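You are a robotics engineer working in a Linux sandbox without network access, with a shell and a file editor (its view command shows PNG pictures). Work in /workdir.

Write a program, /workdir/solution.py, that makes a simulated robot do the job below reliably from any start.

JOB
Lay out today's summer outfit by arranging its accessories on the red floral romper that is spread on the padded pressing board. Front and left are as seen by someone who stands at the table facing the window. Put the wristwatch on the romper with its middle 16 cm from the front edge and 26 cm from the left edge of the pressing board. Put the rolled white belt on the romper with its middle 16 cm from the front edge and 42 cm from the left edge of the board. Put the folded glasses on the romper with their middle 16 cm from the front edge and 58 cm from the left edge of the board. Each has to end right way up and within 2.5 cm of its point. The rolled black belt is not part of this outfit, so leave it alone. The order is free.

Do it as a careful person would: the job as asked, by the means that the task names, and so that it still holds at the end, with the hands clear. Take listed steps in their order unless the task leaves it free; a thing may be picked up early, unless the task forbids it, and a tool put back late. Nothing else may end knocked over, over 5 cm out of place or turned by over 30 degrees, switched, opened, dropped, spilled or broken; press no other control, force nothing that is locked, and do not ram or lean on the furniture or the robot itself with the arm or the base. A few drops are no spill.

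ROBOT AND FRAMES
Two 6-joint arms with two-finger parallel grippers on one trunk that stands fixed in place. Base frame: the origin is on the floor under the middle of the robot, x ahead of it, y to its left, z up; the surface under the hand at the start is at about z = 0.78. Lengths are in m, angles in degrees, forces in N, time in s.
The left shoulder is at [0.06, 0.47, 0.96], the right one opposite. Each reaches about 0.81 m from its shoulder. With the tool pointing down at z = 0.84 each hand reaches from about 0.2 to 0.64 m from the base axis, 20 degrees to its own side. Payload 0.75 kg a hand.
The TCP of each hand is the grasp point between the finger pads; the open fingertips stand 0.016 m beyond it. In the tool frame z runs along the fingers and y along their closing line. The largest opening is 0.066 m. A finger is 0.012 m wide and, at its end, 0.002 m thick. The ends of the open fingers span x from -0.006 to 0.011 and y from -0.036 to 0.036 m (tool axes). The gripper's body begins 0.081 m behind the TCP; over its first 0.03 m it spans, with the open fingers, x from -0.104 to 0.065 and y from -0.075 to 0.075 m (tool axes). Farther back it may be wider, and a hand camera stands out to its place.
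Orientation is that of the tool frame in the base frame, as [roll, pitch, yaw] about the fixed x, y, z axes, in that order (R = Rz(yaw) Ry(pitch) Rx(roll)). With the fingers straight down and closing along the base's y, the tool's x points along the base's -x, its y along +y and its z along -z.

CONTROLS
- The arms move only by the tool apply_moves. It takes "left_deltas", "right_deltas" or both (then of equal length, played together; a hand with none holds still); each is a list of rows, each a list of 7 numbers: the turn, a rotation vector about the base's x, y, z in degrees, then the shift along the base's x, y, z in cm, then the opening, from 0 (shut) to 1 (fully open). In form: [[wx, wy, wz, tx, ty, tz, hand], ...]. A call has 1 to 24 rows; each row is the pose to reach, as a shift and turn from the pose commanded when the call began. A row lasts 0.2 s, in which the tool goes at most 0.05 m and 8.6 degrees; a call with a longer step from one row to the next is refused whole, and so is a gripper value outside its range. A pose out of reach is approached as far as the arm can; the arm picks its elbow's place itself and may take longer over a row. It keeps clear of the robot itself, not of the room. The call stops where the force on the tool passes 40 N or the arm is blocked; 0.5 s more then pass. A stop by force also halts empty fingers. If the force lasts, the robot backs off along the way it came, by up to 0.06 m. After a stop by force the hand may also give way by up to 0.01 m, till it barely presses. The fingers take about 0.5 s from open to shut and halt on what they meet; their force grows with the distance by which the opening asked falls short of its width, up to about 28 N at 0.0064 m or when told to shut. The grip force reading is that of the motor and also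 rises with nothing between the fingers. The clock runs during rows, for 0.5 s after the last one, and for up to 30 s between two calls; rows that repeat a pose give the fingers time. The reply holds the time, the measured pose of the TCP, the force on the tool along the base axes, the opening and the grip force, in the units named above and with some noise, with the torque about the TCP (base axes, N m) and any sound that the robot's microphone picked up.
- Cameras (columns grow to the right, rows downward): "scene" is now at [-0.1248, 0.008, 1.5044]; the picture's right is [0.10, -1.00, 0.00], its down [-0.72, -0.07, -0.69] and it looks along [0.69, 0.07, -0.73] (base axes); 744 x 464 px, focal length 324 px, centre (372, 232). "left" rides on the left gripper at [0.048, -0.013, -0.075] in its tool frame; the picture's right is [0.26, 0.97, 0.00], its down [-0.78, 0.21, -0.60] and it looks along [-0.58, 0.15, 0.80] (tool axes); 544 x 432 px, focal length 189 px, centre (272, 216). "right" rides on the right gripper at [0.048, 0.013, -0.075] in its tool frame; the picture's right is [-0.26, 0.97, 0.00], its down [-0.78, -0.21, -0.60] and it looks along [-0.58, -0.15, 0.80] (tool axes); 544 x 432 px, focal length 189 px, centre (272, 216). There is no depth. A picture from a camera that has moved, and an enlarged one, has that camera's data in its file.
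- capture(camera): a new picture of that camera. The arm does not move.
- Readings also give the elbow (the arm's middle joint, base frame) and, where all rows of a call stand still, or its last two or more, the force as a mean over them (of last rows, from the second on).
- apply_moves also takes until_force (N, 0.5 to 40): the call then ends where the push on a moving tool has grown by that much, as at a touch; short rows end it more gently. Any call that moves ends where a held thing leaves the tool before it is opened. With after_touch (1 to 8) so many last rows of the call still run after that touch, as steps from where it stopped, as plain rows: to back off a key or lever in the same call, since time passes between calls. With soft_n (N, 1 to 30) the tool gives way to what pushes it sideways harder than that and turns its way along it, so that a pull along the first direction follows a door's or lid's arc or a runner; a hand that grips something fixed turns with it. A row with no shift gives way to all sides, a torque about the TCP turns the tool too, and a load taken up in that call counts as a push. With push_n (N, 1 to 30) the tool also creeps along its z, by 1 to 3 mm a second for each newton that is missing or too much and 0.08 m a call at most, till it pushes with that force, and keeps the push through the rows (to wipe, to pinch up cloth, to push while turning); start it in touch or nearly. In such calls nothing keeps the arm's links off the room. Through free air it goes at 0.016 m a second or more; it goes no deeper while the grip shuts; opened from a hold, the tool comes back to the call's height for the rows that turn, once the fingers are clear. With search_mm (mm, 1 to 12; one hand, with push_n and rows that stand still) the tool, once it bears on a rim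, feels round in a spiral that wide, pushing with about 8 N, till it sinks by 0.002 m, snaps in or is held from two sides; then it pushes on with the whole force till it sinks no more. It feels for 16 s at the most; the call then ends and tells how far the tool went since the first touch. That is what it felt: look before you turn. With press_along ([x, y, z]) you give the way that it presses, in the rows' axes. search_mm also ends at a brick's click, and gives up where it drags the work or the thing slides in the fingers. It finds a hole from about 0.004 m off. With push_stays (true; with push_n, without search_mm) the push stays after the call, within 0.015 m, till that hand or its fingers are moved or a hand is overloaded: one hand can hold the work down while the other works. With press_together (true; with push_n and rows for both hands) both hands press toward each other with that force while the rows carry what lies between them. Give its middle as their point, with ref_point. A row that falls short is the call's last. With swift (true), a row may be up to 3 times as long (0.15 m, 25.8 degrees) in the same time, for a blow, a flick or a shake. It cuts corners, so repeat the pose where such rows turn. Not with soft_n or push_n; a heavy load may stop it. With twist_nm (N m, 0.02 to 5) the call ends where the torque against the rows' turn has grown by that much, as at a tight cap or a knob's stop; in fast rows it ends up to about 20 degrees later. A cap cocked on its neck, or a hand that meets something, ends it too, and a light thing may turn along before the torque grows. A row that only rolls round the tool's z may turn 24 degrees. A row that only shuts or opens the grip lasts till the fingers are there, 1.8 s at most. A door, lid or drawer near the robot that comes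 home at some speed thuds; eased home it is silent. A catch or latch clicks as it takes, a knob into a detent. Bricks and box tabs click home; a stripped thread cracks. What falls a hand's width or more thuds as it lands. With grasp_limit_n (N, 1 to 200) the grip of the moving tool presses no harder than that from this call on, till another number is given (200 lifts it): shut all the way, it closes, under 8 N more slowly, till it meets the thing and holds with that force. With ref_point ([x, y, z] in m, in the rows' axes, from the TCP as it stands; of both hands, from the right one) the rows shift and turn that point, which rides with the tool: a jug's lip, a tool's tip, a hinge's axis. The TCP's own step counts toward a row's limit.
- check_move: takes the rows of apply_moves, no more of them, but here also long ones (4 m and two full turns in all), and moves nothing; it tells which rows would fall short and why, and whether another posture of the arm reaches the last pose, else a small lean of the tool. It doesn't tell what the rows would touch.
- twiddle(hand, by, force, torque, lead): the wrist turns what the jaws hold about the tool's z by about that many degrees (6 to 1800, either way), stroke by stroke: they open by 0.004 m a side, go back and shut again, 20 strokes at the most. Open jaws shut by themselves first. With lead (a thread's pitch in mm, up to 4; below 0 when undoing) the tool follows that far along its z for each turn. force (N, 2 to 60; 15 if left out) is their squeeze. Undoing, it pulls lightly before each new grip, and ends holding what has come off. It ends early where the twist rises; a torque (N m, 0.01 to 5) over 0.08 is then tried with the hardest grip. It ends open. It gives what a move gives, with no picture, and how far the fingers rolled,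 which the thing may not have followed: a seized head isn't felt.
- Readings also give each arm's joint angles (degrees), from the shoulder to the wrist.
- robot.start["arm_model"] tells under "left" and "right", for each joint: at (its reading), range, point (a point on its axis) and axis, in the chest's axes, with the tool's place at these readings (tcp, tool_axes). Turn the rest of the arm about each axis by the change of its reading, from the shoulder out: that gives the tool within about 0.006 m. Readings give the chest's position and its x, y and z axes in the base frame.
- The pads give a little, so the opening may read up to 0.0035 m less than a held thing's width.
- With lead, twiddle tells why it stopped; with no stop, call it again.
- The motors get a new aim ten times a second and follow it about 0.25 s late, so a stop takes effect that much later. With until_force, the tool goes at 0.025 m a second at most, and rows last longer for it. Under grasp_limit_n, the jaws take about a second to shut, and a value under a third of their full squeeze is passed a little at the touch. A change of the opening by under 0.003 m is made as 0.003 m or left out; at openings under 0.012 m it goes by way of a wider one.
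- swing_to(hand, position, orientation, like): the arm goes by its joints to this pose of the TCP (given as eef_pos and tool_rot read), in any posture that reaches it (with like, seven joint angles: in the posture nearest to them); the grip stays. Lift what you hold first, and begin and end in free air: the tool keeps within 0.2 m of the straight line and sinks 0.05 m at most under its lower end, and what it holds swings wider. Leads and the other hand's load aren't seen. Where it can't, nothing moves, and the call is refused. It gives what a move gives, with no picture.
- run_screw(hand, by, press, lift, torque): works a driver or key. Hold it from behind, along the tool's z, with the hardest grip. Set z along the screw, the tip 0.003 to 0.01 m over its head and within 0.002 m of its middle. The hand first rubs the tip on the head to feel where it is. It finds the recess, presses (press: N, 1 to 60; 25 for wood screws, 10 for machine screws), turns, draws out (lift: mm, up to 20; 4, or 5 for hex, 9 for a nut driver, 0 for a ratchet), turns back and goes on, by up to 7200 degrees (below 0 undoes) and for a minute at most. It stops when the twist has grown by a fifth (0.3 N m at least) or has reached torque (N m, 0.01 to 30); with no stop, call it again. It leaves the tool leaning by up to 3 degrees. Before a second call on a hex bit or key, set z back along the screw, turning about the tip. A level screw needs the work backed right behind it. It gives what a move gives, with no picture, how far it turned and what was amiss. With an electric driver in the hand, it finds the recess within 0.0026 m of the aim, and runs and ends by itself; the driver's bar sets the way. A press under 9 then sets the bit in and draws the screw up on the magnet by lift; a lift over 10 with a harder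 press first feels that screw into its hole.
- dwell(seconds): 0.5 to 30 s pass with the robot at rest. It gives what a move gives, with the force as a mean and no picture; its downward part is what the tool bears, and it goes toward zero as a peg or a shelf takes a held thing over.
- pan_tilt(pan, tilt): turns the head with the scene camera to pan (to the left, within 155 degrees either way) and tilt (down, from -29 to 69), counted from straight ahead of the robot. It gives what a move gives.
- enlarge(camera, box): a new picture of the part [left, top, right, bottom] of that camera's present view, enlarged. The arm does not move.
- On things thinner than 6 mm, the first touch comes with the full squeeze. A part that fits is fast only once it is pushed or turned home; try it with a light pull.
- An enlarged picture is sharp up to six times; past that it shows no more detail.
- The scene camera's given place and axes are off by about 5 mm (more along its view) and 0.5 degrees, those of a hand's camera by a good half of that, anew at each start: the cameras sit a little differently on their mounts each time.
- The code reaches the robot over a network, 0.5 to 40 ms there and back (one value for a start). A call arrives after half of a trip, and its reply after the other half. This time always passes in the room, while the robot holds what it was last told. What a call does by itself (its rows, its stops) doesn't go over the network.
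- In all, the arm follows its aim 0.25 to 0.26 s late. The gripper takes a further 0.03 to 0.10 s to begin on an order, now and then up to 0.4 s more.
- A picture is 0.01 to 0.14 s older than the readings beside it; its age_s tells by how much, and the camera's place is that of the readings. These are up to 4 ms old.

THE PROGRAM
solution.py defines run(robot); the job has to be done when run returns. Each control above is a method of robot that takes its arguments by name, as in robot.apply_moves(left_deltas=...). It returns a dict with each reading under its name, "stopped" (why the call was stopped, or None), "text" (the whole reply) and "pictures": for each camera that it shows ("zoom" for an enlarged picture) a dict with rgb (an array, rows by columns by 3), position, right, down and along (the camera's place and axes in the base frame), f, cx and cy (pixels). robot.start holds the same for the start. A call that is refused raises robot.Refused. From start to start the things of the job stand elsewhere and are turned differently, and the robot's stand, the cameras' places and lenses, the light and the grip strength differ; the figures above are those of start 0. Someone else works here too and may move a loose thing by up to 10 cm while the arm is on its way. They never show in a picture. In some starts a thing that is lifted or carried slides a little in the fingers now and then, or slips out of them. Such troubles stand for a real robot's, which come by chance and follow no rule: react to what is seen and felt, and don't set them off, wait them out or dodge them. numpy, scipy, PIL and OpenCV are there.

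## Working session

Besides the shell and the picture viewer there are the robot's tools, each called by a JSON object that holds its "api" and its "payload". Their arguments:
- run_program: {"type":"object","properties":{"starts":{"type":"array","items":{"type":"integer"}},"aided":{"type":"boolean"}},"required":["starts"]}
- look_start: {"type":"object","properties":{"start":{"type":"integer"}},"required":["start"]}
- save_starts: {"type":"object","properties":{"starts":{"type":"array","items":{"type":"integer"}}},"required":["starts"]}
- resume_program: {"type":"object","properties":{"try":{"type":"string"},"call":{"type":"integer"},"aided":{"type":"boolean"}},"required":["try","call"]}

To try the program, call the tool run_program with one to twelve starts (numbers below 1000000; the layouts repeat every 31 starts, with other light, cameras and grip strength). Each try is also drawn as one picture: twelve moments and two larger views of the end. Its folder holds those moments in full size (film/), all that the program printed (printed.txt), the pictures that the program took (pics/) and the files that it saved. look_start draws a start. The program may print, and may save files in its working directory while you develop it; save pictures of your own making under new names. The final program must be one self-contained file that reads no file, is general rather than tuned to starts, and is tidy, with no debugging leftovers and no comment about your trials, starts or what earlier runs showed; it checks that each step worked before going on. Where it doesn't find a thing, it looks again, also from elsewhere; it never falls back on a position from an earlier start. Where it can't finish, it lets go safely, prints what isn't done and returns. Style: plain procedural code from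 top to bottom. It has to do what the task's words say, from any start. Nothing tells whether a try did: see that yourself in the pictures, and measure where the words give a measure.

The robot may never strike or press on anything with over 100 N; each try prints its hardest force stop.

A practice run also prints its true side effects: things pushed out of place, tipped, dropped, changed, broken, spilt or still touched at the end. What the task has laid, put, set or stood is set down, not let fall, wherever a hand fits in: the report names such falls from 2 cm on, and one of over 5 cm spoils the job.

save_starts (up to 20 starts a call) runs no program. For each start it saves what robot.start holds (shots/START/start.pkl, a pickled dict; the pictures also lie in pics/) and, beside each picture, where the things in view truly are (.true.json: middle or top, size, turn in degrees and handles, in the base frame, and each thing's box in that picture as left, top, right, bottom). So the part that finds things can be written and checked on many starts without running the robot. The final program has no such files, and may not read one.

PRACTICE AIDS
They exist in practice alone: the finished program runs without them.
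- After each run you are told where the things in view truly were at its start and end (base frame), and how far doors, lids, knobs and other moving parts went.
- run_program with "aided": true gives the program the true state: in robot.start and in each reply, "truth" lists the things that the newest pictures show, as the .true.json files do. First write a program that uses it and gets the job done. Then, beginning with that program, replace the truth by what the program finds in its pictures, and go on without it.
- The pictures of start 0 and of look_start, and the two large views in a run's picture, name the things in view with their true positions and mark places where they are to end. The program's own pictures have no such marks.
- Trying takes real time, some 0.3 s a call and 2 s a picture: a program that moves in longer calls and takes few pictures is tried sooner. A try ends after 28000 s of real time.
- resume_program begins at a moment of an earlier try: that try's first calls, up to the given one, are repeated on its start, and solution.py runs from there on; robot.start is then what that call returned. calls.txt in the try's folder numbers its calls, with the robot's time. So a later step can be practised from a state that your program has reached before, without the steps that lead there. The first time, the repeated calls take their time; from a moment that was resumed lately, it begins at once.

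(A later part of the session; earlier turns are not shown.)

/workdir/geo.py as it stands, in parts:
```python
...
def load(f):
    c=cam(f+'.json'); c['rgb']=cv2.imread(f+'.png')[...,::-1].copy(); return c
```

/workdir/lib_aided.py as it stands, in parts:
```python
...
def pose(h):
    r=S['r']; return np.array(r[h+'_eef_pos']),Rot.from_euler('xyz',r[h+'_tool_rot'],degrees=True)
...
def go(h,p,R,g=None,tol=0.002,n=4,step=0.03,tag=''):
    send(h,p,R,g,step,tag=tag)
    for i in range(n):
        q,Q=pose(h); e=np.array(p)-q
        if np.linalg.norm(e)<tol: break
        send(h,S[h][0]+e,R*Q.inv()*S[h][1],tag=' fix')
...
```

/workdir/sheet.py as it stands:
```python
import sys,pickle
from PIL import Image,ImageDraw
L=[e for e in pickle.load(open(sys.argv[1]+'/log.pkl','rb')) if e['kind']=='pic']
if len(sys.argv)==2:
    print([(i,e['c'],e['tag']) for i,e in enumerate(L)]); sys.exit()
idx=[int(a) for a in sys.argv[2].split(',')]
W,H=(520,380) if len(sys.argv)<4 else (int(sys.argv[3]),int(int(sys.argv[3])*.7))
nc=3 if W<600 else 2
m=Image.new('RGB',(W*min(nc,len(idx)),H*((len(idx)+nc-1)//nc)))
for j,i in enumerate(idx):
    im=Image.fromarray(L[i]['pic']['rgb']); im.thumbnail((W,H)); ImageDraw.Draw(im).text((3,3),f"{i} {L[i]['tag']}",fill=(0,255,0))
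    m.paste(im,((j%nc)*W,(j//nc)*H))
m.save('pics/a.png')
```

```bash
cd /workdir
cat > p_vision.py <<'E'
import cv2
import numpy as np
from scipy.spatial import cKDTree
from scipy.spatial.transform import Rotation

# Lengths are in metres, angles in degrees.  A thing's pose is (x, y, z, yaw): the middle of
# its outline, the height of the surface that it lies on and its turn about the vertical.

TABLE = 0.780
BOARD = 0.792
CLOTH = 0.794
BOARD_WIDTH = 0.84
UP = np.array([0.0, 0.0, 1.0])


# ---------------------------------------------------------------- shapes of the things

def turn(axis, degrees):
    return Rotation.from_euler(axis, degrees, degrees=True)


def path(corners, spacing=0.003):
    """Evenly spaced points along a line through corners that are given in millimetres."""
    corners = np.array(corners, float) / 1000
    run = np.r_[0, np.cumsum(np.linalg.norm(np.diff(corners, axis=0), axis=1))]
    at = np.linspace(0, run[-1], int(run[-1] / spacing) + 2)
    return np.stack([np.interp(at, run, corners[:, k]) for k in range(3)], -1)


def arc(centre, radius, angles):
    """Level points round a centre; the radius may change from point to point."""
    a = np.radians(angles)
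    return np.array(centre) + np.stack([radius * np.cos(a), radius * np.sin(a), 0 * a], -1)


def rings(centre, radii, count):
    return np.vstack([arc(centre, r, np.arange(count) * 360 / count) for r in radii])


COIL = np.array([-0.0196, 0.001, 0.038])
BUCKLE = path([(27, -10.5, 36), (56, 4, 36), (59, 4, 30), (59, 4, 4)])
DIAL = np.array([0.0, 0.0, 0.0095])


def spiral(first, last, count, outward=0.0):
    """Points on the upper edge of the rolled belt, by the angle from its buckle end."""
    angles = np.linspace(first, last, count)
    return arc(COIL, 0.0436 - 0.0052 * angles / 360 + outward, -angles)


def strap(across):
    return np.vstack([path([(26 * s, y, 4), (104 * s, y, 2)], 0.008) for s in (-1, 1) for y in across])


def lens_rim(side):
    a = np.linspace(0, 2 * np.pi, 25)
    u, v = [np.sign(w) * np.abs(w) ** 0.8 for w in (np.cos(a), np.sin(a))]
    return path(np.stack([33.3 * side + 26 * u, -13 + 7.3 * v, 20 + 18 * v], -1), 0.005)


FRAME = np.vstack([
    lens_rim(1), lens_rim(-1), path([(-8, -8.5, 31), (8, -8.5, 31)]),
    path([(61, -7.5, 32.5), (67, -4.5, 30), (65, 8, 25.5), (-35, 21, 18.5), (-56, 16, 2.5)]),
    path([(-61, -7.5, 32.5), (-67, -4.5, 31), (-65, 2.5, 29), (39, 14, 18.5), (57, 9.5, 2.5)])])

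# How each thing looks: rows of (feature map, points on the thing, weight).
BELT_ROUGH = [
    ('stripes', rings(COIL, (0.027, 0.036), 14), 0.5), ('stripes', rings(COIL, (0.012, 0.051), 14), -0.5),
    ('grey', rings(COIL, (0.027, 0.036), 14), 0.5), ('grey', rings(COIL, (0.056,), 14), -0.5)]
BELT_FINE = [
    ('white', spiral(5, 1530, 150), 1.0), ('white', spiral(5, 1170, 110, -0.0026), -0.8),
    ('white', spiral(5, 355, 30, 0.0026), -0.2),
    ('white', spiral(2, 30, 8), 0.15), ('white', spiral(-30, -2, 8), -0.15), ('wire', BUCKLE, 0.3)]
WATCH_ROUGH = [
    ('odd', strap((0,)), 0.6), ('odd', strap((-19, 19)), -0.6),
    ('white', rings(DIAL, (0.003, 0.009), 8), 0.6), ('white', rings(DIAL, (0.025,), 16), -0.6)]
WATCH_FINE = [
    ('odd', strap((-6, 6)), 0.4), ('odd', strap((-13, 13)), -0.4),
    ('white', rings(DIAL, (0.0158,), 40), 0.7), ('white', rings(DIAL, (0.0176,), 40), -0.7)]
GLASSES_ROUGH = [('wire', FRAME[::2], 1.0)]
GLASSES_FINE = [('wire', FRAME, 1.0)]

LOOKS = {'watch': (WATCH_ROUGH, WATCH_FINE), 'belt': (BELT_ROUGH, BELT_FINE), 'glasses': (GLASSES_ROUGH, GLASSES_FINE)}
HEART = {'watch': DIAL, 'belt': COIL, 'glasses': np.array([0.0, 0.0, 0.022])}


def placed(points, pose):
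    return turn('z', pose[3]).apply(points) + pose[:3]


# ---------------------------------------------------------------- pictures

def project(view, points):
    """Pixel columns and rows of points of the base frame."""
    ray = np.asarray(points) - view['position']
    depth = np.maximum(ray @ view['along'], 1e-3)
    return (view['cx'] + view['f'] * (ray @ view['right']) / depth,
            view['cy'] + view['f'] * (ray @ view['down']) / depth)


def sample(image, view, points):
    """The picture's values at a two-dimensional array of points."""
    u, v = project(view, points)
    return cv2.remap(image, np.float32(u - 0.5), np.float32(v - 0.5), cv2.INTER_LINEAR,
                     borderMode=cv2.BORDER_REPLICATE)


def pixels_per_mm(view, point):
    return view['f'] / max((np.asarray(point) - view['position']) @ view['along'], 0.05) / 1000


def blur(image, sigma):
    return cv2.GaussianBlur(image, (0, 0), max(sigma, 0.3))


def log_colour(rgb):
    return np.log(blur(rgb.astype(np.float32), 0.6) + 12)


def features(view, point):
    """Maps that hardly depend on the light, scaled for things near the given point."""
    mm = pixels_per_mm(view, point)
    colour = log_colour(view['rgb'])
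    white = colour.min(2)
    small = cv2.resize(view['rgb'], None, fx=min(1, 1 / mm), fy=min(1, 1 / mm), interpolation=cv2.INTER_AREA)
    ground = cv2.resize(cv2.medianBlur(small, 2 * int(26 * min(1, mm)) + 1), white.shape[::-1])
    change = colour - log_colour(ground)
    light = change.mean(2)
    tint = np.linalg.norm(change - light[..., None], axis=2)
    odd = np.minimum(np.hypot(1.1 * light, 4 * tint), 1)
    ripple = np.sqrt(blur((white - blur(white, 1.5 * mm)) ** 2, 1.5 * mm))
    return {'white': white, 'odd': odd, 'wire': odd - blur(odd, 6 * mm),
            'stripes': np.minimum(ripple / 0.15, 1), 'grey': np.exp(white - colour.max(2))}


def fit(view, maps, stages, pose, pivot, spread, mm):
    """Shift (x, y, z) and turn (about x, y, z) a model till it best matches the maps.

    Returns the six changes and the match.  `spread` is how far each change is expected to go.
    """
    rng = np.random.default_rng(0)
    spread = np.array(spread, float)
    pivot = placed(pivot, pose)
    mean, cov = np.zeros(6), np.eye(6)
    for terms, sigma, rounds in stages:
        soft = {name: blur(maps[name], sigma * mm) for name in {t[0] for t in terms}}
        arms = [placed(points, pose) - pivot for _, points, _ in terms]
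        cov = 2 * cov + 0.01 * np.eye(6)
        for _ in range(rounds):
            trial = rng.multivariate_normal(mean, cov, 400)
            trial[0] = mean
            change = trial * spread
            axes = Rotation.from_rotvec(change[:, 3:], degrees=True).as_matrix().transpose(0, 2, 1)
            match = sum(weight * sample(soft[name], view, arm @ axes + pivot + change[:, None, :3]).mean(1)
                        for (name, _, weight), arm in zip(terms, arms))
            best = np.argsort(0.002 * (trial ** 2).sum(1) - match)[:40]
            cov = 0.3 * cov + 0.7 * (trial[best] - mean).T @ (trial[best] - mean) / len(best)
            mean = trial[best].mean(0)
    return change[best[0]], float(match[best[0]])


def scan(view, maps, terms, low, high, surface, yaws, count, step=0.003):
    """The best few poses of a model lying on a level surface between two corners."""
    pad = int(0.13 / step)
    xs, ys = [np.arange(low[k] - pad * step, high[k] + pad * step, step) for k in (0, 1)]
    grid = np.stack(np.meshgrid(xs, ys, [surface], indexing='ij'), -1)[:, :, 0]
    rows, columns = len(xs) - 2 * pad, len(ys) - 2 * pad
    mm = pixels_per_mm(view, grid.mean((0, 1)))
    soft = {name: blur(maps[name], 2 * mm) for name in {t[0] for t in terms}}
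    layers = {}
    match = np.zeros((len(yaws), rows, columns), np.float32)
    for k, yaw in enumerate(yaws):
        for name, points, weight in terms:
            for i, j, level in np.rint(turn('z', yaw).apply(points) / step).astype(int):
                if (name, level) not in layers:
                    layers[name, level] = sample(soft[name], view, grid + level * step * UP)
                match[k] += weight / len(points) * layers[name, level][pad + i:, pad + j:][:rows, :columns]
    found, best, gap = [], match.max(0), int(0.03 / step)
    for _ in range(count):
        i, j = np.unravel_index(best.argmax(), best.shape)
        found.append((float(best[i, j]), np.array([xs[pad + i], ys[pad + j], surface, yaws[match[:, i, j].argmax()]])))
        best[max(i - gap, 0):i + gap, max(j - gap, 0):j + gap] = -9
    return found
E
cat > t_scan.py <<'E'
import pickle,glob,sys,time
from p_vision import *
np.set_printoptions(precision=3,suppress=True,linewidth=170)
def pics(d): return [e for e in pickle.load(open(d+'/log.pkl','rb')) if e['kind']=='pic']
NM={'watch':'wristwatch','belt':'white belt','glasses':'folded glasses'}
if __name__=='__main__':
  for d in sorted(glob.glob('runs/006*')):
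    L=pics(d); T={t['name']:t for e in L[:7] for t in e['truth']}; t0=time.time(); out=d[9:]
    M=[features(L[1+k]['pic'],[.4,y,.79]) for k,y in enumerate((.22,-.3))]
    for n in LOOKS:
        c=[]
        for k,y in enumerate((.22,-.3)):
            c+=scan(L[1+k]['pic'],M[k],LOOKS[n][0],[.2,y-.27],[.7,y+.27],TABLE,{'belt':[0],'watch':range(0,180,6),'glasses':range(0,360,8)}[n],3)
        c.sort(key=lambda a:-a[0])
        out+=f' | {n} '+' '.join(f"{s:.2f}{'*' if np.linalg.norm(p[:2]-T[NM[n]]['centre'][:2])<.025 else ''}" for s,p in c[:4])
    print(out,round(time.time()-t0,1))
E
python3 t_scan.py; python3 sheet.py runs/006_start8 1,2,7,12,16,20
```

```text
start0 | watch 0.78* 0.57 0.57 0.57 | belt 0.50* 0.38 0.20 0.17 | glasses 0.22* 0.14 0.13 0.12 0.4
start1 | watch 0.73* 0.59 0.58 0.53 | belt 0.43* 0.28 0.21 0.20 | glasses 0.21* 0.15 0.14 0.14 0.3
start10 | watch 0.83* 0.58 0.57 0.57 | belt 0.56* 0.56* 0.43 0.20 | glasses 0.19* 0.15 0.14 0.13 0.3
start11 | watch 0.77* 0.59 0.59 0.58 | belt 0.55* 0.43 0.19 0.18 | glasses 0.17* 0.15 0.14 0.14 0.3
start14 | watch 0.78* 0.57 0.56 0.56 | belt 0.51* 0.39 0.19 0.19 | glasses 0.26* 0.14 0.14 0.13 0.3
start18 | watch 0.79* 0.61 0.60 0.59 | belt 0.48* 0.37 0.22 0.21 | glasses 0.21* 0.14 0.14 0.13 0.3
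start3 | watch 0.84* 0.61 0.59 0.59 | belt 0.56* 0.43 0.21 0.20 | glasses 0.21* 0.14 0.14 0.12 0.4
start4 | watch 0.83* 0.61 0.61 0.60 | belt 0.53* 0.44 0.22 0.20 | glasses 0.17 0.15* 0.14 0.14 0.3
start7 | watch 0.82* 0.58 0.58 0.55 | belt 0.49* 0.37 0.19 0.19 | glasses 0.21* 0.15 0.14 0.12 0.3
start8 | watch 0.78* 0.59 0.58 0.57 | belt 0.56* 0.42 0.20 0.18 | glasses 0.22* 0.14 0.13 0.13 0.4
```

View /workdir/pics/a.png

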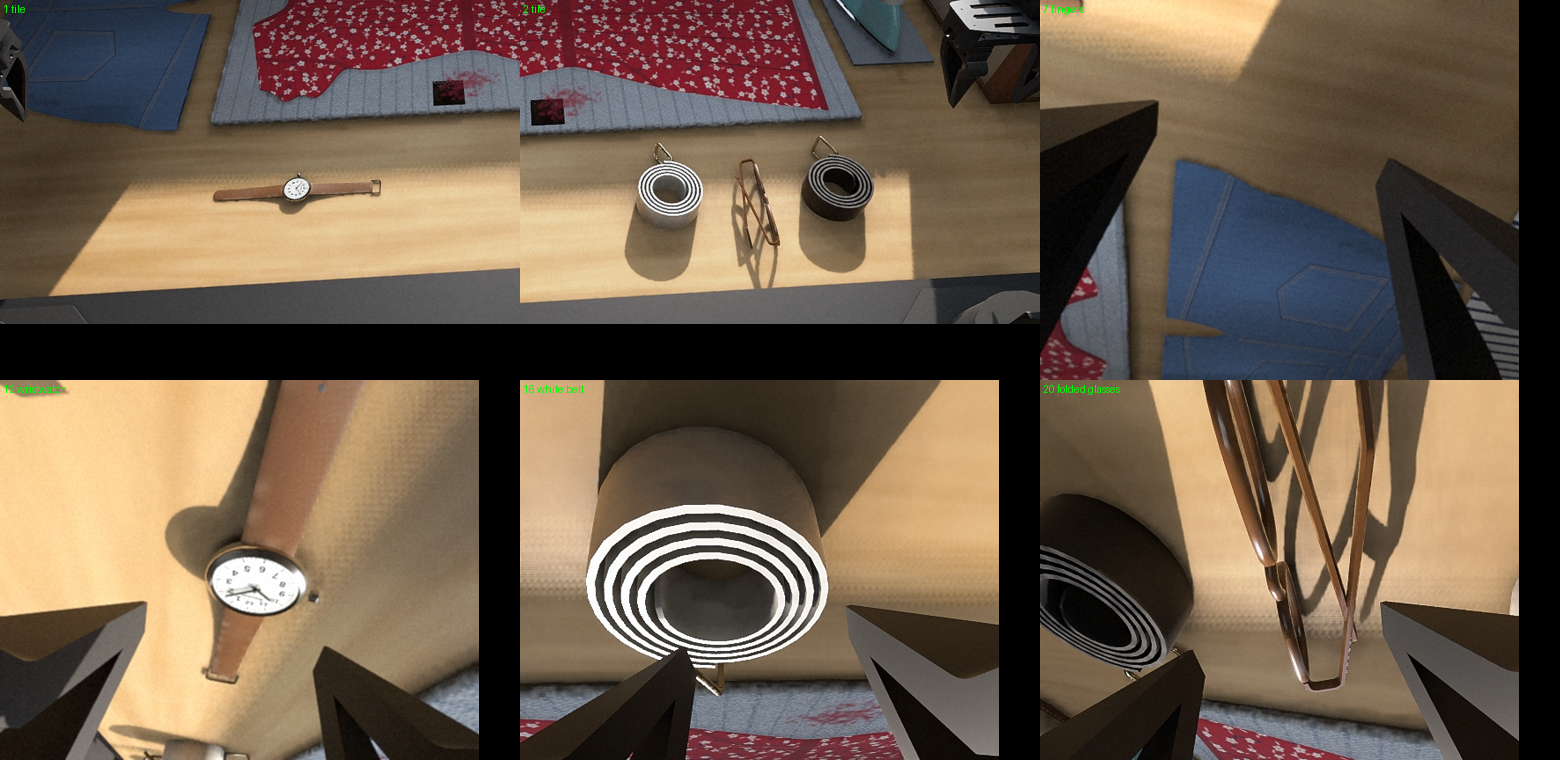

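```bash
cd /workdir; cat > t_fit.py <<'E'
from t_scan import *
from PIL import Image
def stages(n):
    r,f=LOOKS[n]
    return [(r,2.5,5),(r+f,1.0,6),(f,0.4,8)]
def moved(P,pose,n,ch):
    pv=placed(HEART[n],pose); return Rotation.from_rotvec(ch[3:],degrees=True).apply(placed(P,pose)-pv)+pv+ch[:3]
def draw(view,n,pose,ch,size=300):
    P=np.vstack([p for _,p,w in LOOKS[n][1] if w>0]); u,v=project(view,moved(P,pose,n,ch))
    s=size/view['rgb'].shape[1]; im=cv2.resize(view['rgb'],None,fx=s,fy=s,interpolation=cv2.INTER_AREA)
    for a,b in zip(u,v):
        if abs(a)<3e3 and abs(b)<3e3: cv2.circle(im,(int(a*s),int(b*s)),0,(0,255,0),-1)
    return np.pad(im,((0,int(size*.8)-im.shape[0]),(0,0),(0,0)))
def tp(e,n,L=None):
    t=[t for t in e['truth'] if t['name']==NM.get(n,n)][0]
    return np.array([*t['centre'][:2],TABLE,t['yaw']])
if __name__=='__main__':
  rows=[]
  for d in sorted(glob.glob('runs/006*')):
    L=pics(d); t0=time.time(); out=d[9:]; row=[]
    if sys.argv[1]=='scene':
      for i,n,nn in((3,'belt','belt'),(4,'belt','rolled belt'),(5,'glasses','glasses'),(6,'watch','watch')):
        v=L[i]['pic']; pose=tp(L[i],nn); c=placed(HEART[n],pose); M=features(v,c)
        p0=scan(v,M,LOOKS[n][0],pose[:2]-.03,pose[:2]+.03,TABLE,{'belt':[0],'watch':range(0,180,6),'glasses':range(0,360,8)}[n],1)[0][1]
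        ch,s=fit(v,M,stages(n),p0,HEART[n],[.003,.003,.003,.3,.3,20 if n=='belt' else 4],pixels_per_mm(v,c))
        out+=f' | {n[0]} {s:.2f} {np.round((placed(HEART[n],p0)+ch[:3]-c)*1000).astype(int)} {p0[3]+ch[5]:.0f}'
    else:
      for i,n in((10,'watch'),(12,'watch'),(14,'belt'),(16,'belt'),(18,'glasses'),(20,'glasses')):
        v=L[i if n!='glasses' else i-1]['pic']; pose=tp(L[i],n); c=placed(HEART[n],pose); M=features(v,c)
        ch,s=fit(v,M,stages(n),pose+[.008,-.008,0,0],HEART[n],[.008,.008,.005,3,3,3],pixels_per_mm(v,c)); ch[:2]+=[.008,-.008]
        out+=f'|{s:.2f} '+','.join(f'{x:.0f}' for x in ch*[1000,1000,1000,1,1,1]).ljust(20)
        row.append(draw(v,n,pose,ch,260))
      rows.append(np.hstack(row))
    print(out,round(time.time()-t0,1))
  if rows: Image.fromarray(np.vstack(rows[:5])).save('pics/a.png');Image.fromarray(np.vstack(rows[5:])).save('pics/b.png')
E
python3 t_fit.py scene; python3 t_fit.py hand
```

```text
start0 | b 1.21 [-5 -8 -2] 0 | b 1.21 [-5 -6 -2] -1 | g 0.47 [-6 -9 -1] -1 | w 1.00 [-10 -10   3] 90 0.6
start1 | b 1.16 [-2  3  4] 0 | b 1.10 [-1  3  2] -1 | g 0.44 [ 0 -1  0] -1 | w 0.82 [-5  2  8] 90 0.6
start10 | b 0.87 [-5 -7  0] 1 | b 1.18 [-3 -5 -1] -0 | g 0.45 [-4 -9 -1] -0 | w 0.85 [-11 -10   4] 90 0.6
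start11 | b 1.15 [ 5  6 -1] 1 | b 1.13 [5 9 0] -0 | g 0.46 [ 6  5 -1] -0 | w 0.71 [-3  3  5] 91 0.6
start14 | b 1.19 [1 6 2] 1 | b 1.34 [1 7 1] 0 | g 0.51 [1 4 1] -0 | w 0.90 [-4  5  8] 90 0.6
start18 | b 1.01 [ 0 -5 12] 1 | b 1.01 [  9 -12   2] -57 | g 0.52 [  9 -11   0] -0 | w 0.75 [-3 -3 12] 91 0.6
start3 | b 1.17 [ 4  9 10] 1 | b 1.08 [12  4 -1] -46 | g 0.44 [12  3  0] -0 | w 0.83 [-1  9 14] 90 0.6
start4 | b 1.36 [2 6 2] 1 | b 1.32 [3 8 0] -0 | g 0.37 [ 2  3 -1] -1 | w 0.73 [-5  6 10] 91 0.6
start7 | b 1.35 [3 4 3] 1 | b 1.30 [5 5 0] -0 | g 0.47 [4 2 0] 0 | w 0.72 [-2  3  7] 91 0.6
start8 | b 1.37 [ 0 -6  2] -0 | b 1.95 [ 0 -5  1] -1 | g 0.44 [ 1 -8  0] -1 | w 0.75 [ 2 -6  1] 91 0.6
start0|0.72 6,-2,8,-2,-1,2      |0.72 7,-1,6,-2,-1,2      |1.07 -6,3,4,-1,-2,4      |0.90 -7,4,3,-1,-2,4      |0.41 -1,3,5,-1,-2,3      |0.41 -2,3,6,-1,-2,3       0.6
start1|0.80 1,3,1,-0,0,4        |0.79 1,3,-0,0,-0,4       |1.04 1,-10,5,-3,-5,7     |0.42 -8,1,6,-0,-6,1      |0.38 23,-4,2,-4,-3,4     |0.38 11,0,7,-4,-3,5       0.6
start10|0.93 -6,4,-4,2,-2,-1     |0.93 -6,1,-4,2,-2,-2     |1.07 8,-1,-1,-0,-1,0     |0.82 7,-1,0,-1,-1,13     |0.36 7,-5,-0,-0,0,-0     |0.36 8,-6,1,0,-1,-0       0.6
start11|0.88 2,3,-9,2,-5,-2      |0.86 -0,1,-9,2,-5,-0     |0.95 -7,17,4,4,-2,-1     |0.80 -7,16,3,4,-2,0      |0.45 3,13,1,5,-2,-2      |0.43 1,12,3,4,-2,-1       0.6
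start14|0.69 8,-1,10,-2,-2,3     |0.70 8,0,9,-2,-2,3       |1.10 -5,-0,-4,3,2,-2     |0.85 -3,-2,-4,3,2,-2     |0.39 -8,0,-6,3,2,-4      |0.39 -6,-1,-5,2,2,-4      0.6
start18|1.05 7,7,3,-1,-3,2       |1.01 6,8,3,-0,-3,1       |0.99 2,2,-0,-0,-1,2      |0.81 2,2,-1,0,-1,2       |0.39 1,-1,1,-0,1,1       |0.41 1,-1,1,0,-0,1        0.6
start3|0.90 8,6,6,-1,-3,4       |0.89 8,8,5,-0,-2,4       |1.08 4,-10,-0,-2,-2,3    |0.94 5,-9,-1,-2,-2,-25   |0.37 -1,-9,2,-2,1,2      |0.37 -1,-9,1,-1,0,2       0.6
start4|0.78 -5,-4,-4,2,-1,-2    |0.75 -5,-7,-5,2,-1,-2    |1.24 -5,4,-4,0,0,2       |0.87 -4,3,-4,0,0,2       |0.38 -5,3,-7,-0,3,1      |0.35 -4,2,-6,1,2,1        0.6
start7|0.82 -3,-2,-3,1,-2,-2    |0.81 -2,-3,-3,1,-2,-3    |1.11 4,-3,-1,-1,-0,2     |0.70 5,-2,-2,-1,-1,2     |0.42 -1,-5,-3,-1,2,1     |0.42 0,-5,-3,-1,1,0       0.6
start8|0.72 -4,-9,1,-1,2,1      |0.73 -2,-10,-0,-1,1,1    |1.33 -6,7,-3,2,1,1       |1.16 -5,5,-3,2,0,0       |0.33 -8,6,-3,-1,3,-1     |0.28 -8,5,-1,-4,4,-1      0.6
```

```bash
cd /workdir; cat > t_fing.py <<'E'
from t_scan import *
from PIL import Image
from scipy.optimize import minimize
def toolview(p,r,h):
    Q=Rotation.from_euler('xyz',r[h+'_tool_rot'],degrees=True).inv()
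    return dict(p,position=Q.apply(p['position']-r[h+'_eef_pos']),**{k:Q.apply(p[k]) for k in('right','down','along')})
D=[]
for d in sorted(glob.glob('runs/006*')):
    L=pics(d)
    for i,h in((7,'left'),(8,'right')):
        v=toolview(L[i]['pic'],L[i]['r'],h); D.append((v,h))
def terms(m):
    xa,xb,s1,s2,s3,th=m; on=[];off=[]
    for s in(-1,1):
        for k,lst in((1,on),(-1,off)):
            e=0.5*k
            lst+=[path([(xb+1.5,33*s,16+e),(xa-1.5,33*s,16+e)],0.001),path([(xb-e-s1*2,33*s,14),(xb-e-s1*22,33*s,-6)],0.002),
                 path([(xa+e+s2*2,(33+th+s3*2)*s,14),(xa+e+s2*18,(33+th+s3*18)*s,-2)],0.002)]
    return [('b',np.vstack(on),1),('b',np.vstack(off),-1)]
M=[{'b':np.log(blur(v['rgb'].max(2).astype(np.float32),1)+12)} for v,h in D]
m=np.array([11,-.5,.17,.3,.5,0.5])
for it in range(3):
    C=[fit(v,mm,[(terms(m),1.5,5),(terms(m),.3,8)],np.zeros(4),np.zeros(3),[.003,.003,.003,.01,.01,.01],pixels_per_mm(v,[0,0,.01])) for (v,h),mm in zip(D,M)]
    def sc(m):
        return -sum(w*sample(mm['b'],v,(P+c[0][:3])[None]).mean() for (v,h),mm,c in zip(D,M,C) for _,P,w in terms(m))
    o=minimize(lambda x:sc(np.r_[11,x[0],x[1]/10,.3,x[2]/10,x[3]]),[m[1],m[2]*10,m[4]*10,m[5]],method='Nelder-Mead',options=dict(initial_simplex=np.array([m[1],m[2]*10,m[4]*10,m[5]])+np.vstack([np.zeros(4),np.eye(4)*.5]))); x=o.x
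    m=np.r_[11,x[0],x[1]/10,.3,x[2]/10,x[3]]; print(m,o.fun/20)
A=np.array([np.r_[c[0][:3]*1000,c[1]] for c in C]); print(np.round(A[::2].T,1),np.round(A[1::2].T,1),A.mean(0),A.std(0),sep='\n')
ims=[]
for (v,h),c in list(zip(D,C))[:8]:
    im=v['rgb'].copy()
    for _,P,w in terms(m):
        for a,b in zip(*project(v,P+c[0][:3])): cv2.circle(im,(int(a),int(b)),1,(0,255,0) if w>0 else (255,0,0),-1)
    ims.append(im[40:330,60:480])
Image.fromarray(np.vstack([np.hstack(ims[:3]),np.hstack(ims[3:6])])).save('pics/a.png')
E
python3 t_fing.py
```

```text
[11.    -0.394  0.176  0.3    0.126  4.405] -0.5619675636291503
[11.    -0.379  0.177  0.3    0.129  4.388] -0.5703327178955078
[11.    -0.378  0.177  0.3    0.13   4.381] -0.570814561843872
[[ -3.2   0.   -1.5  -1.6  -1.1   2.8  -1.   -6.7  -3.9  -4.7]
 [ -1.4  -0.6  -2.8   0.5  -0.7   2.3   0.6   2.   -0.8  -3.1]
 [ -5.6  -5.9  -7.2  -2.8  -8.  -10.4  -9.3  -1.5  -2.8   1. ]
 [  0.4   0.5   0.5   0.4   0.5   0.5   0.5   0.4   0.5   0.3]]
[[  2.6   1.7  -5.9  -1.7  -3.2  -0.8   0.9  -2.9  -1.3  -2.1]
 [ -3.4  -0.2  -4.2   1.6  -0.9  -2.6  -0.6   0.6   0.9   0. ]
 [-10.1  -7.9  -4.9  -6.6  -5.7  -5.7  -8.6  -5.2  -5.2  -4. ]
 [  0.5   0.5   0.5   0.5   0.5   0.5   0.5   0.5   0.5   0.4]]
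[-1.682 -0.627 -5.827  0.476]
[2.493 1.792 2.817 0.054]
```

View /workdir/pics/a.png

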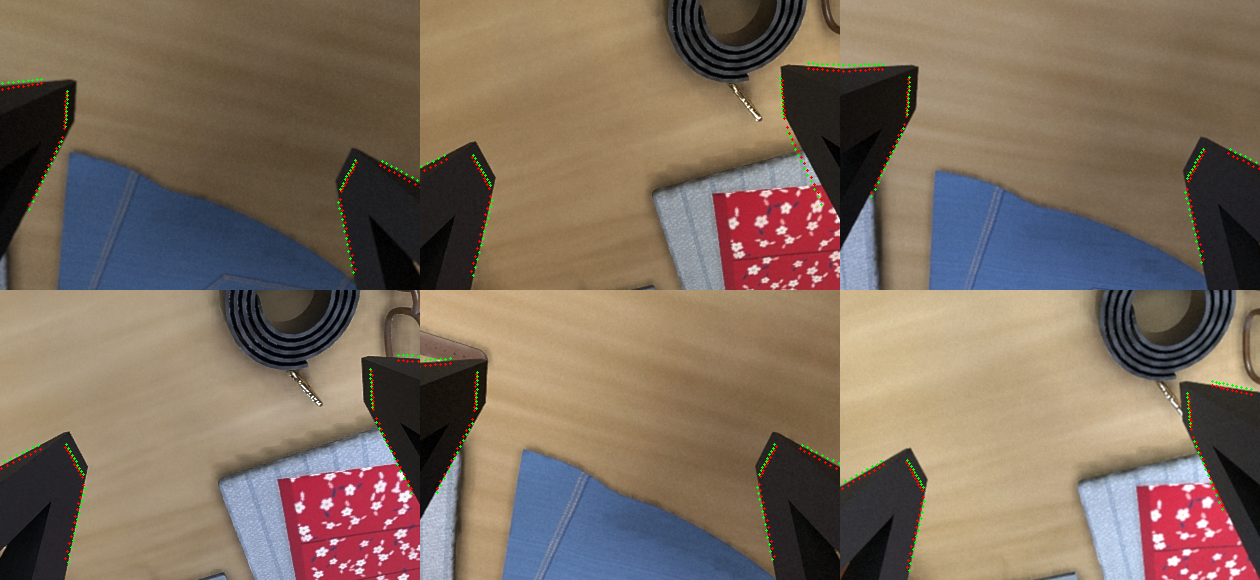

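```bash
cd /workdir; python3 - <<'E'
s=open('t_fing.py').read()
a=s.index('def terms'); b=s.index('M=[')
s=s[:a]+'''def terms(m):
    xa,xb,s1,s2,s3,th=m; on=[];off=[]
    for s in(-1,1):
        edges=[[(xb-s1*22,33*s,-6),(xb,33*s,16)],[(xb,33*s,16),(xa,33*s,16)],[(xa,(33+th)*s,16),(xa+s2*18,(33+th+s3*18)*s,-2)]]
        for e in edges:
            P=path(e,0.001)[1:-1]; n=np.cross(P[-1]-P[0],P[0]-[.048,0,-.075])*s; n*=0.0005/np.linalg.norm(n)
            on.append(P+n); off.append(P-n)
    return [('b',np.vstack(on),SG),('b',np.vstack(off),-SG)]
SG=1
'''+s[b:]
s=s.replace("m=np.array([11,-.5,.17,.3,.5,0.5])","m=np.array([11,-.5,.17,.3,.5,1.])\nSG=np.sign(sum(w*sample(blur(mm['b'],8),v,P[None]).mean() for (v,h),mm in zip(D,M) for _,P,w in terms(m)));print(SG)")
open('t_fing.py','w').write(s)
E
python3 t_fing.py
```

```text
1.0
[11.    -0.643  0.157  0.3    0.122  4.59 ] -0.8575136184692382
[11.    -0.553  0.163  0.3    0.156  4.343] -0.8703122138977051
[11.    -0.585  0.161  0.3    0.156  4.35 ] -0.8704416275024414
[[ -3.3   0.   -1.6  -1.6  -1.2   2.7  -1.   -6.8  -3.9  -4.8]
 [ -1.3  -0.5  -2.8   0.6  -0.6   2.4   0.7   2.1  -0.8  -3. ]
 [ -5.6  -5.9  -7.2  -2.9  -8.  -10.4  -9.4  -1.4  -2.9   1.3]
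 [  0.7   0.8   0.8   0.8   0.7   0.8   0.8   0.7   0.7   0.6]]
[[  3.2   1.7  -5.9  -1.8  -3.3  -0.9   0.9  -3.   -1.4  -2.1]
 [ -2.6  -0.2  -4.3   1.6  -0.9  -2.7  -0.7   0.6   0.8  -0. ]
 [-12.5  -7.9  -5.2  -6.6  -5.6  -5.7  -8.6  -5.3  -4.9  -4. ]
 [  0.8   0.8   0.8   0.9   0.8   0.8   0.8   0.8   0.8   0.6]]
[-1.712 -0.579 -5.927  0.768]
[2.566 1.749 3.075 0.074]
```

View /workdir/pics/a.png

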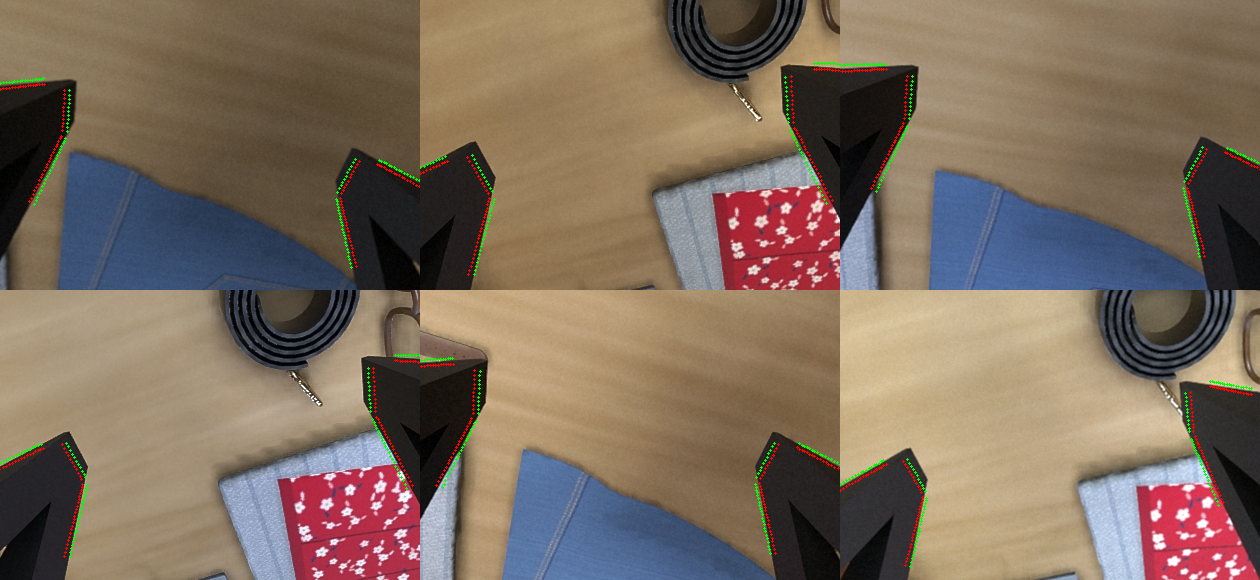

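```bash
cd /workdir; cat > t_fing2.py <<'E'
exec(open('t_fing.py').read().split('def terms')[0])
R=[]
for v,h in D:
    g=blur(v['rgb'].max(2).astype(np.float32),1); row=[]
    for s in(-1,1):
        u0,v0=project(v,[0.005,0.033*s,0.016]); u0,v0=int(u0),int(v0)
        w=g[v0-75:v0+75,u0-75:u0+75].astype(np.uint8)
        t,m=cv2.threshold(w,0,255,cv2.THRESH_BINARY_INV+cv2.THRESH_OTSU)
        m=cv2.morphologyEx(m,cv2.MORPH_OPEN,np.ones((3,3)))
        c=max(cv2.findContours(m,cv2.RETR_EXTERNAL,cv2.CHAIN_APPROX_NONE)[0],key=cv2.contourArea)
        p=cv2.approxPolyDP(c,2.5,True)[:,0]
        inner=[q for q in p if 3<q[0]<146 and 3<q[1]<146]
        if len(inner)!=2: row+= [np.nan]*4; continue
        for q in sorted(inner,key=lambda q:q[1]):
            d=v['along']+v['right']*(q[0]+u0-74.5-v['cx'])/v['f']+v['down']*(q[1]+v0-74.5-v['cy'])/v['f']
            P=v['position']+d*(0.033*s-v['position'][1])/d[1]; row+=[P[0]*1000,P[2]*1000]
    R.append(row)
R=np.array(R); print(np.round(R,1)); print(np.nanmean(R,0))
E
python3 t_fing2.py
```

```text
[[ 8.8 11.3 -1.  12.   nan  nan  nan  nan]
 [15.9  3.7  7.2  3.7  nan  nan  nan  nan]
 [10.7 14.   0.7 14.9 10.3 15.2  0.7 15.8]
 [12.3 12.2  2.8 12.1  nan  nan  nan  nan]
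 [ nan  nan  nan  nan  6.7 18.5 -3.7 19. ]
 [ 8.2  7.4  0.1  7.7  nan  nan  nan  nan]
 [ 7.3 22.  -4.6 25.   9.4 15.6  0.3 15.5]
 [ 7.3 16.9 -2.4 17.4  nan  nan  nan  nan]
 [ 9.5 12.4 -0.9 13.3  8.9 13.1 -0.9 13.3]
 [ nan  nan  nan  nan  nan  nan  nan  nan]
 [ 7.7 23.3 -4.4 25.4 15.1  5.5  6.2  5.4]
 [11.6  9.9  3.2  9.7  nan  nan  nan  nan]
 [ 7.6 15.4 -3.8 17.5 10.   9.6  0.6  9.6]
 [11.9  9.7  2.8 10.   nan  nan  nan  nan]
 [ nan  nan  nan  nan  5.8 14.3 -3.1 15. ]
 [ 6.8 16.7 -2.5 16.9  nan  nan  nan  nan]
 [ nan  nan  nan  nan  5.9 19.1 -3.7 19.2]
 [ 8.4 16.8 -1.3 17.1  nan  nan  nan  nan]
 [11.2  9.1  1.6 11.4  nan  nan  nan  nan]
 [ 8.1 16.6 -1.1 16.6  nan  nan  nan  nan]]
[ 9.586 13.595 -0.229 14.412  9.021 13.855 -0.438 14.087]
```

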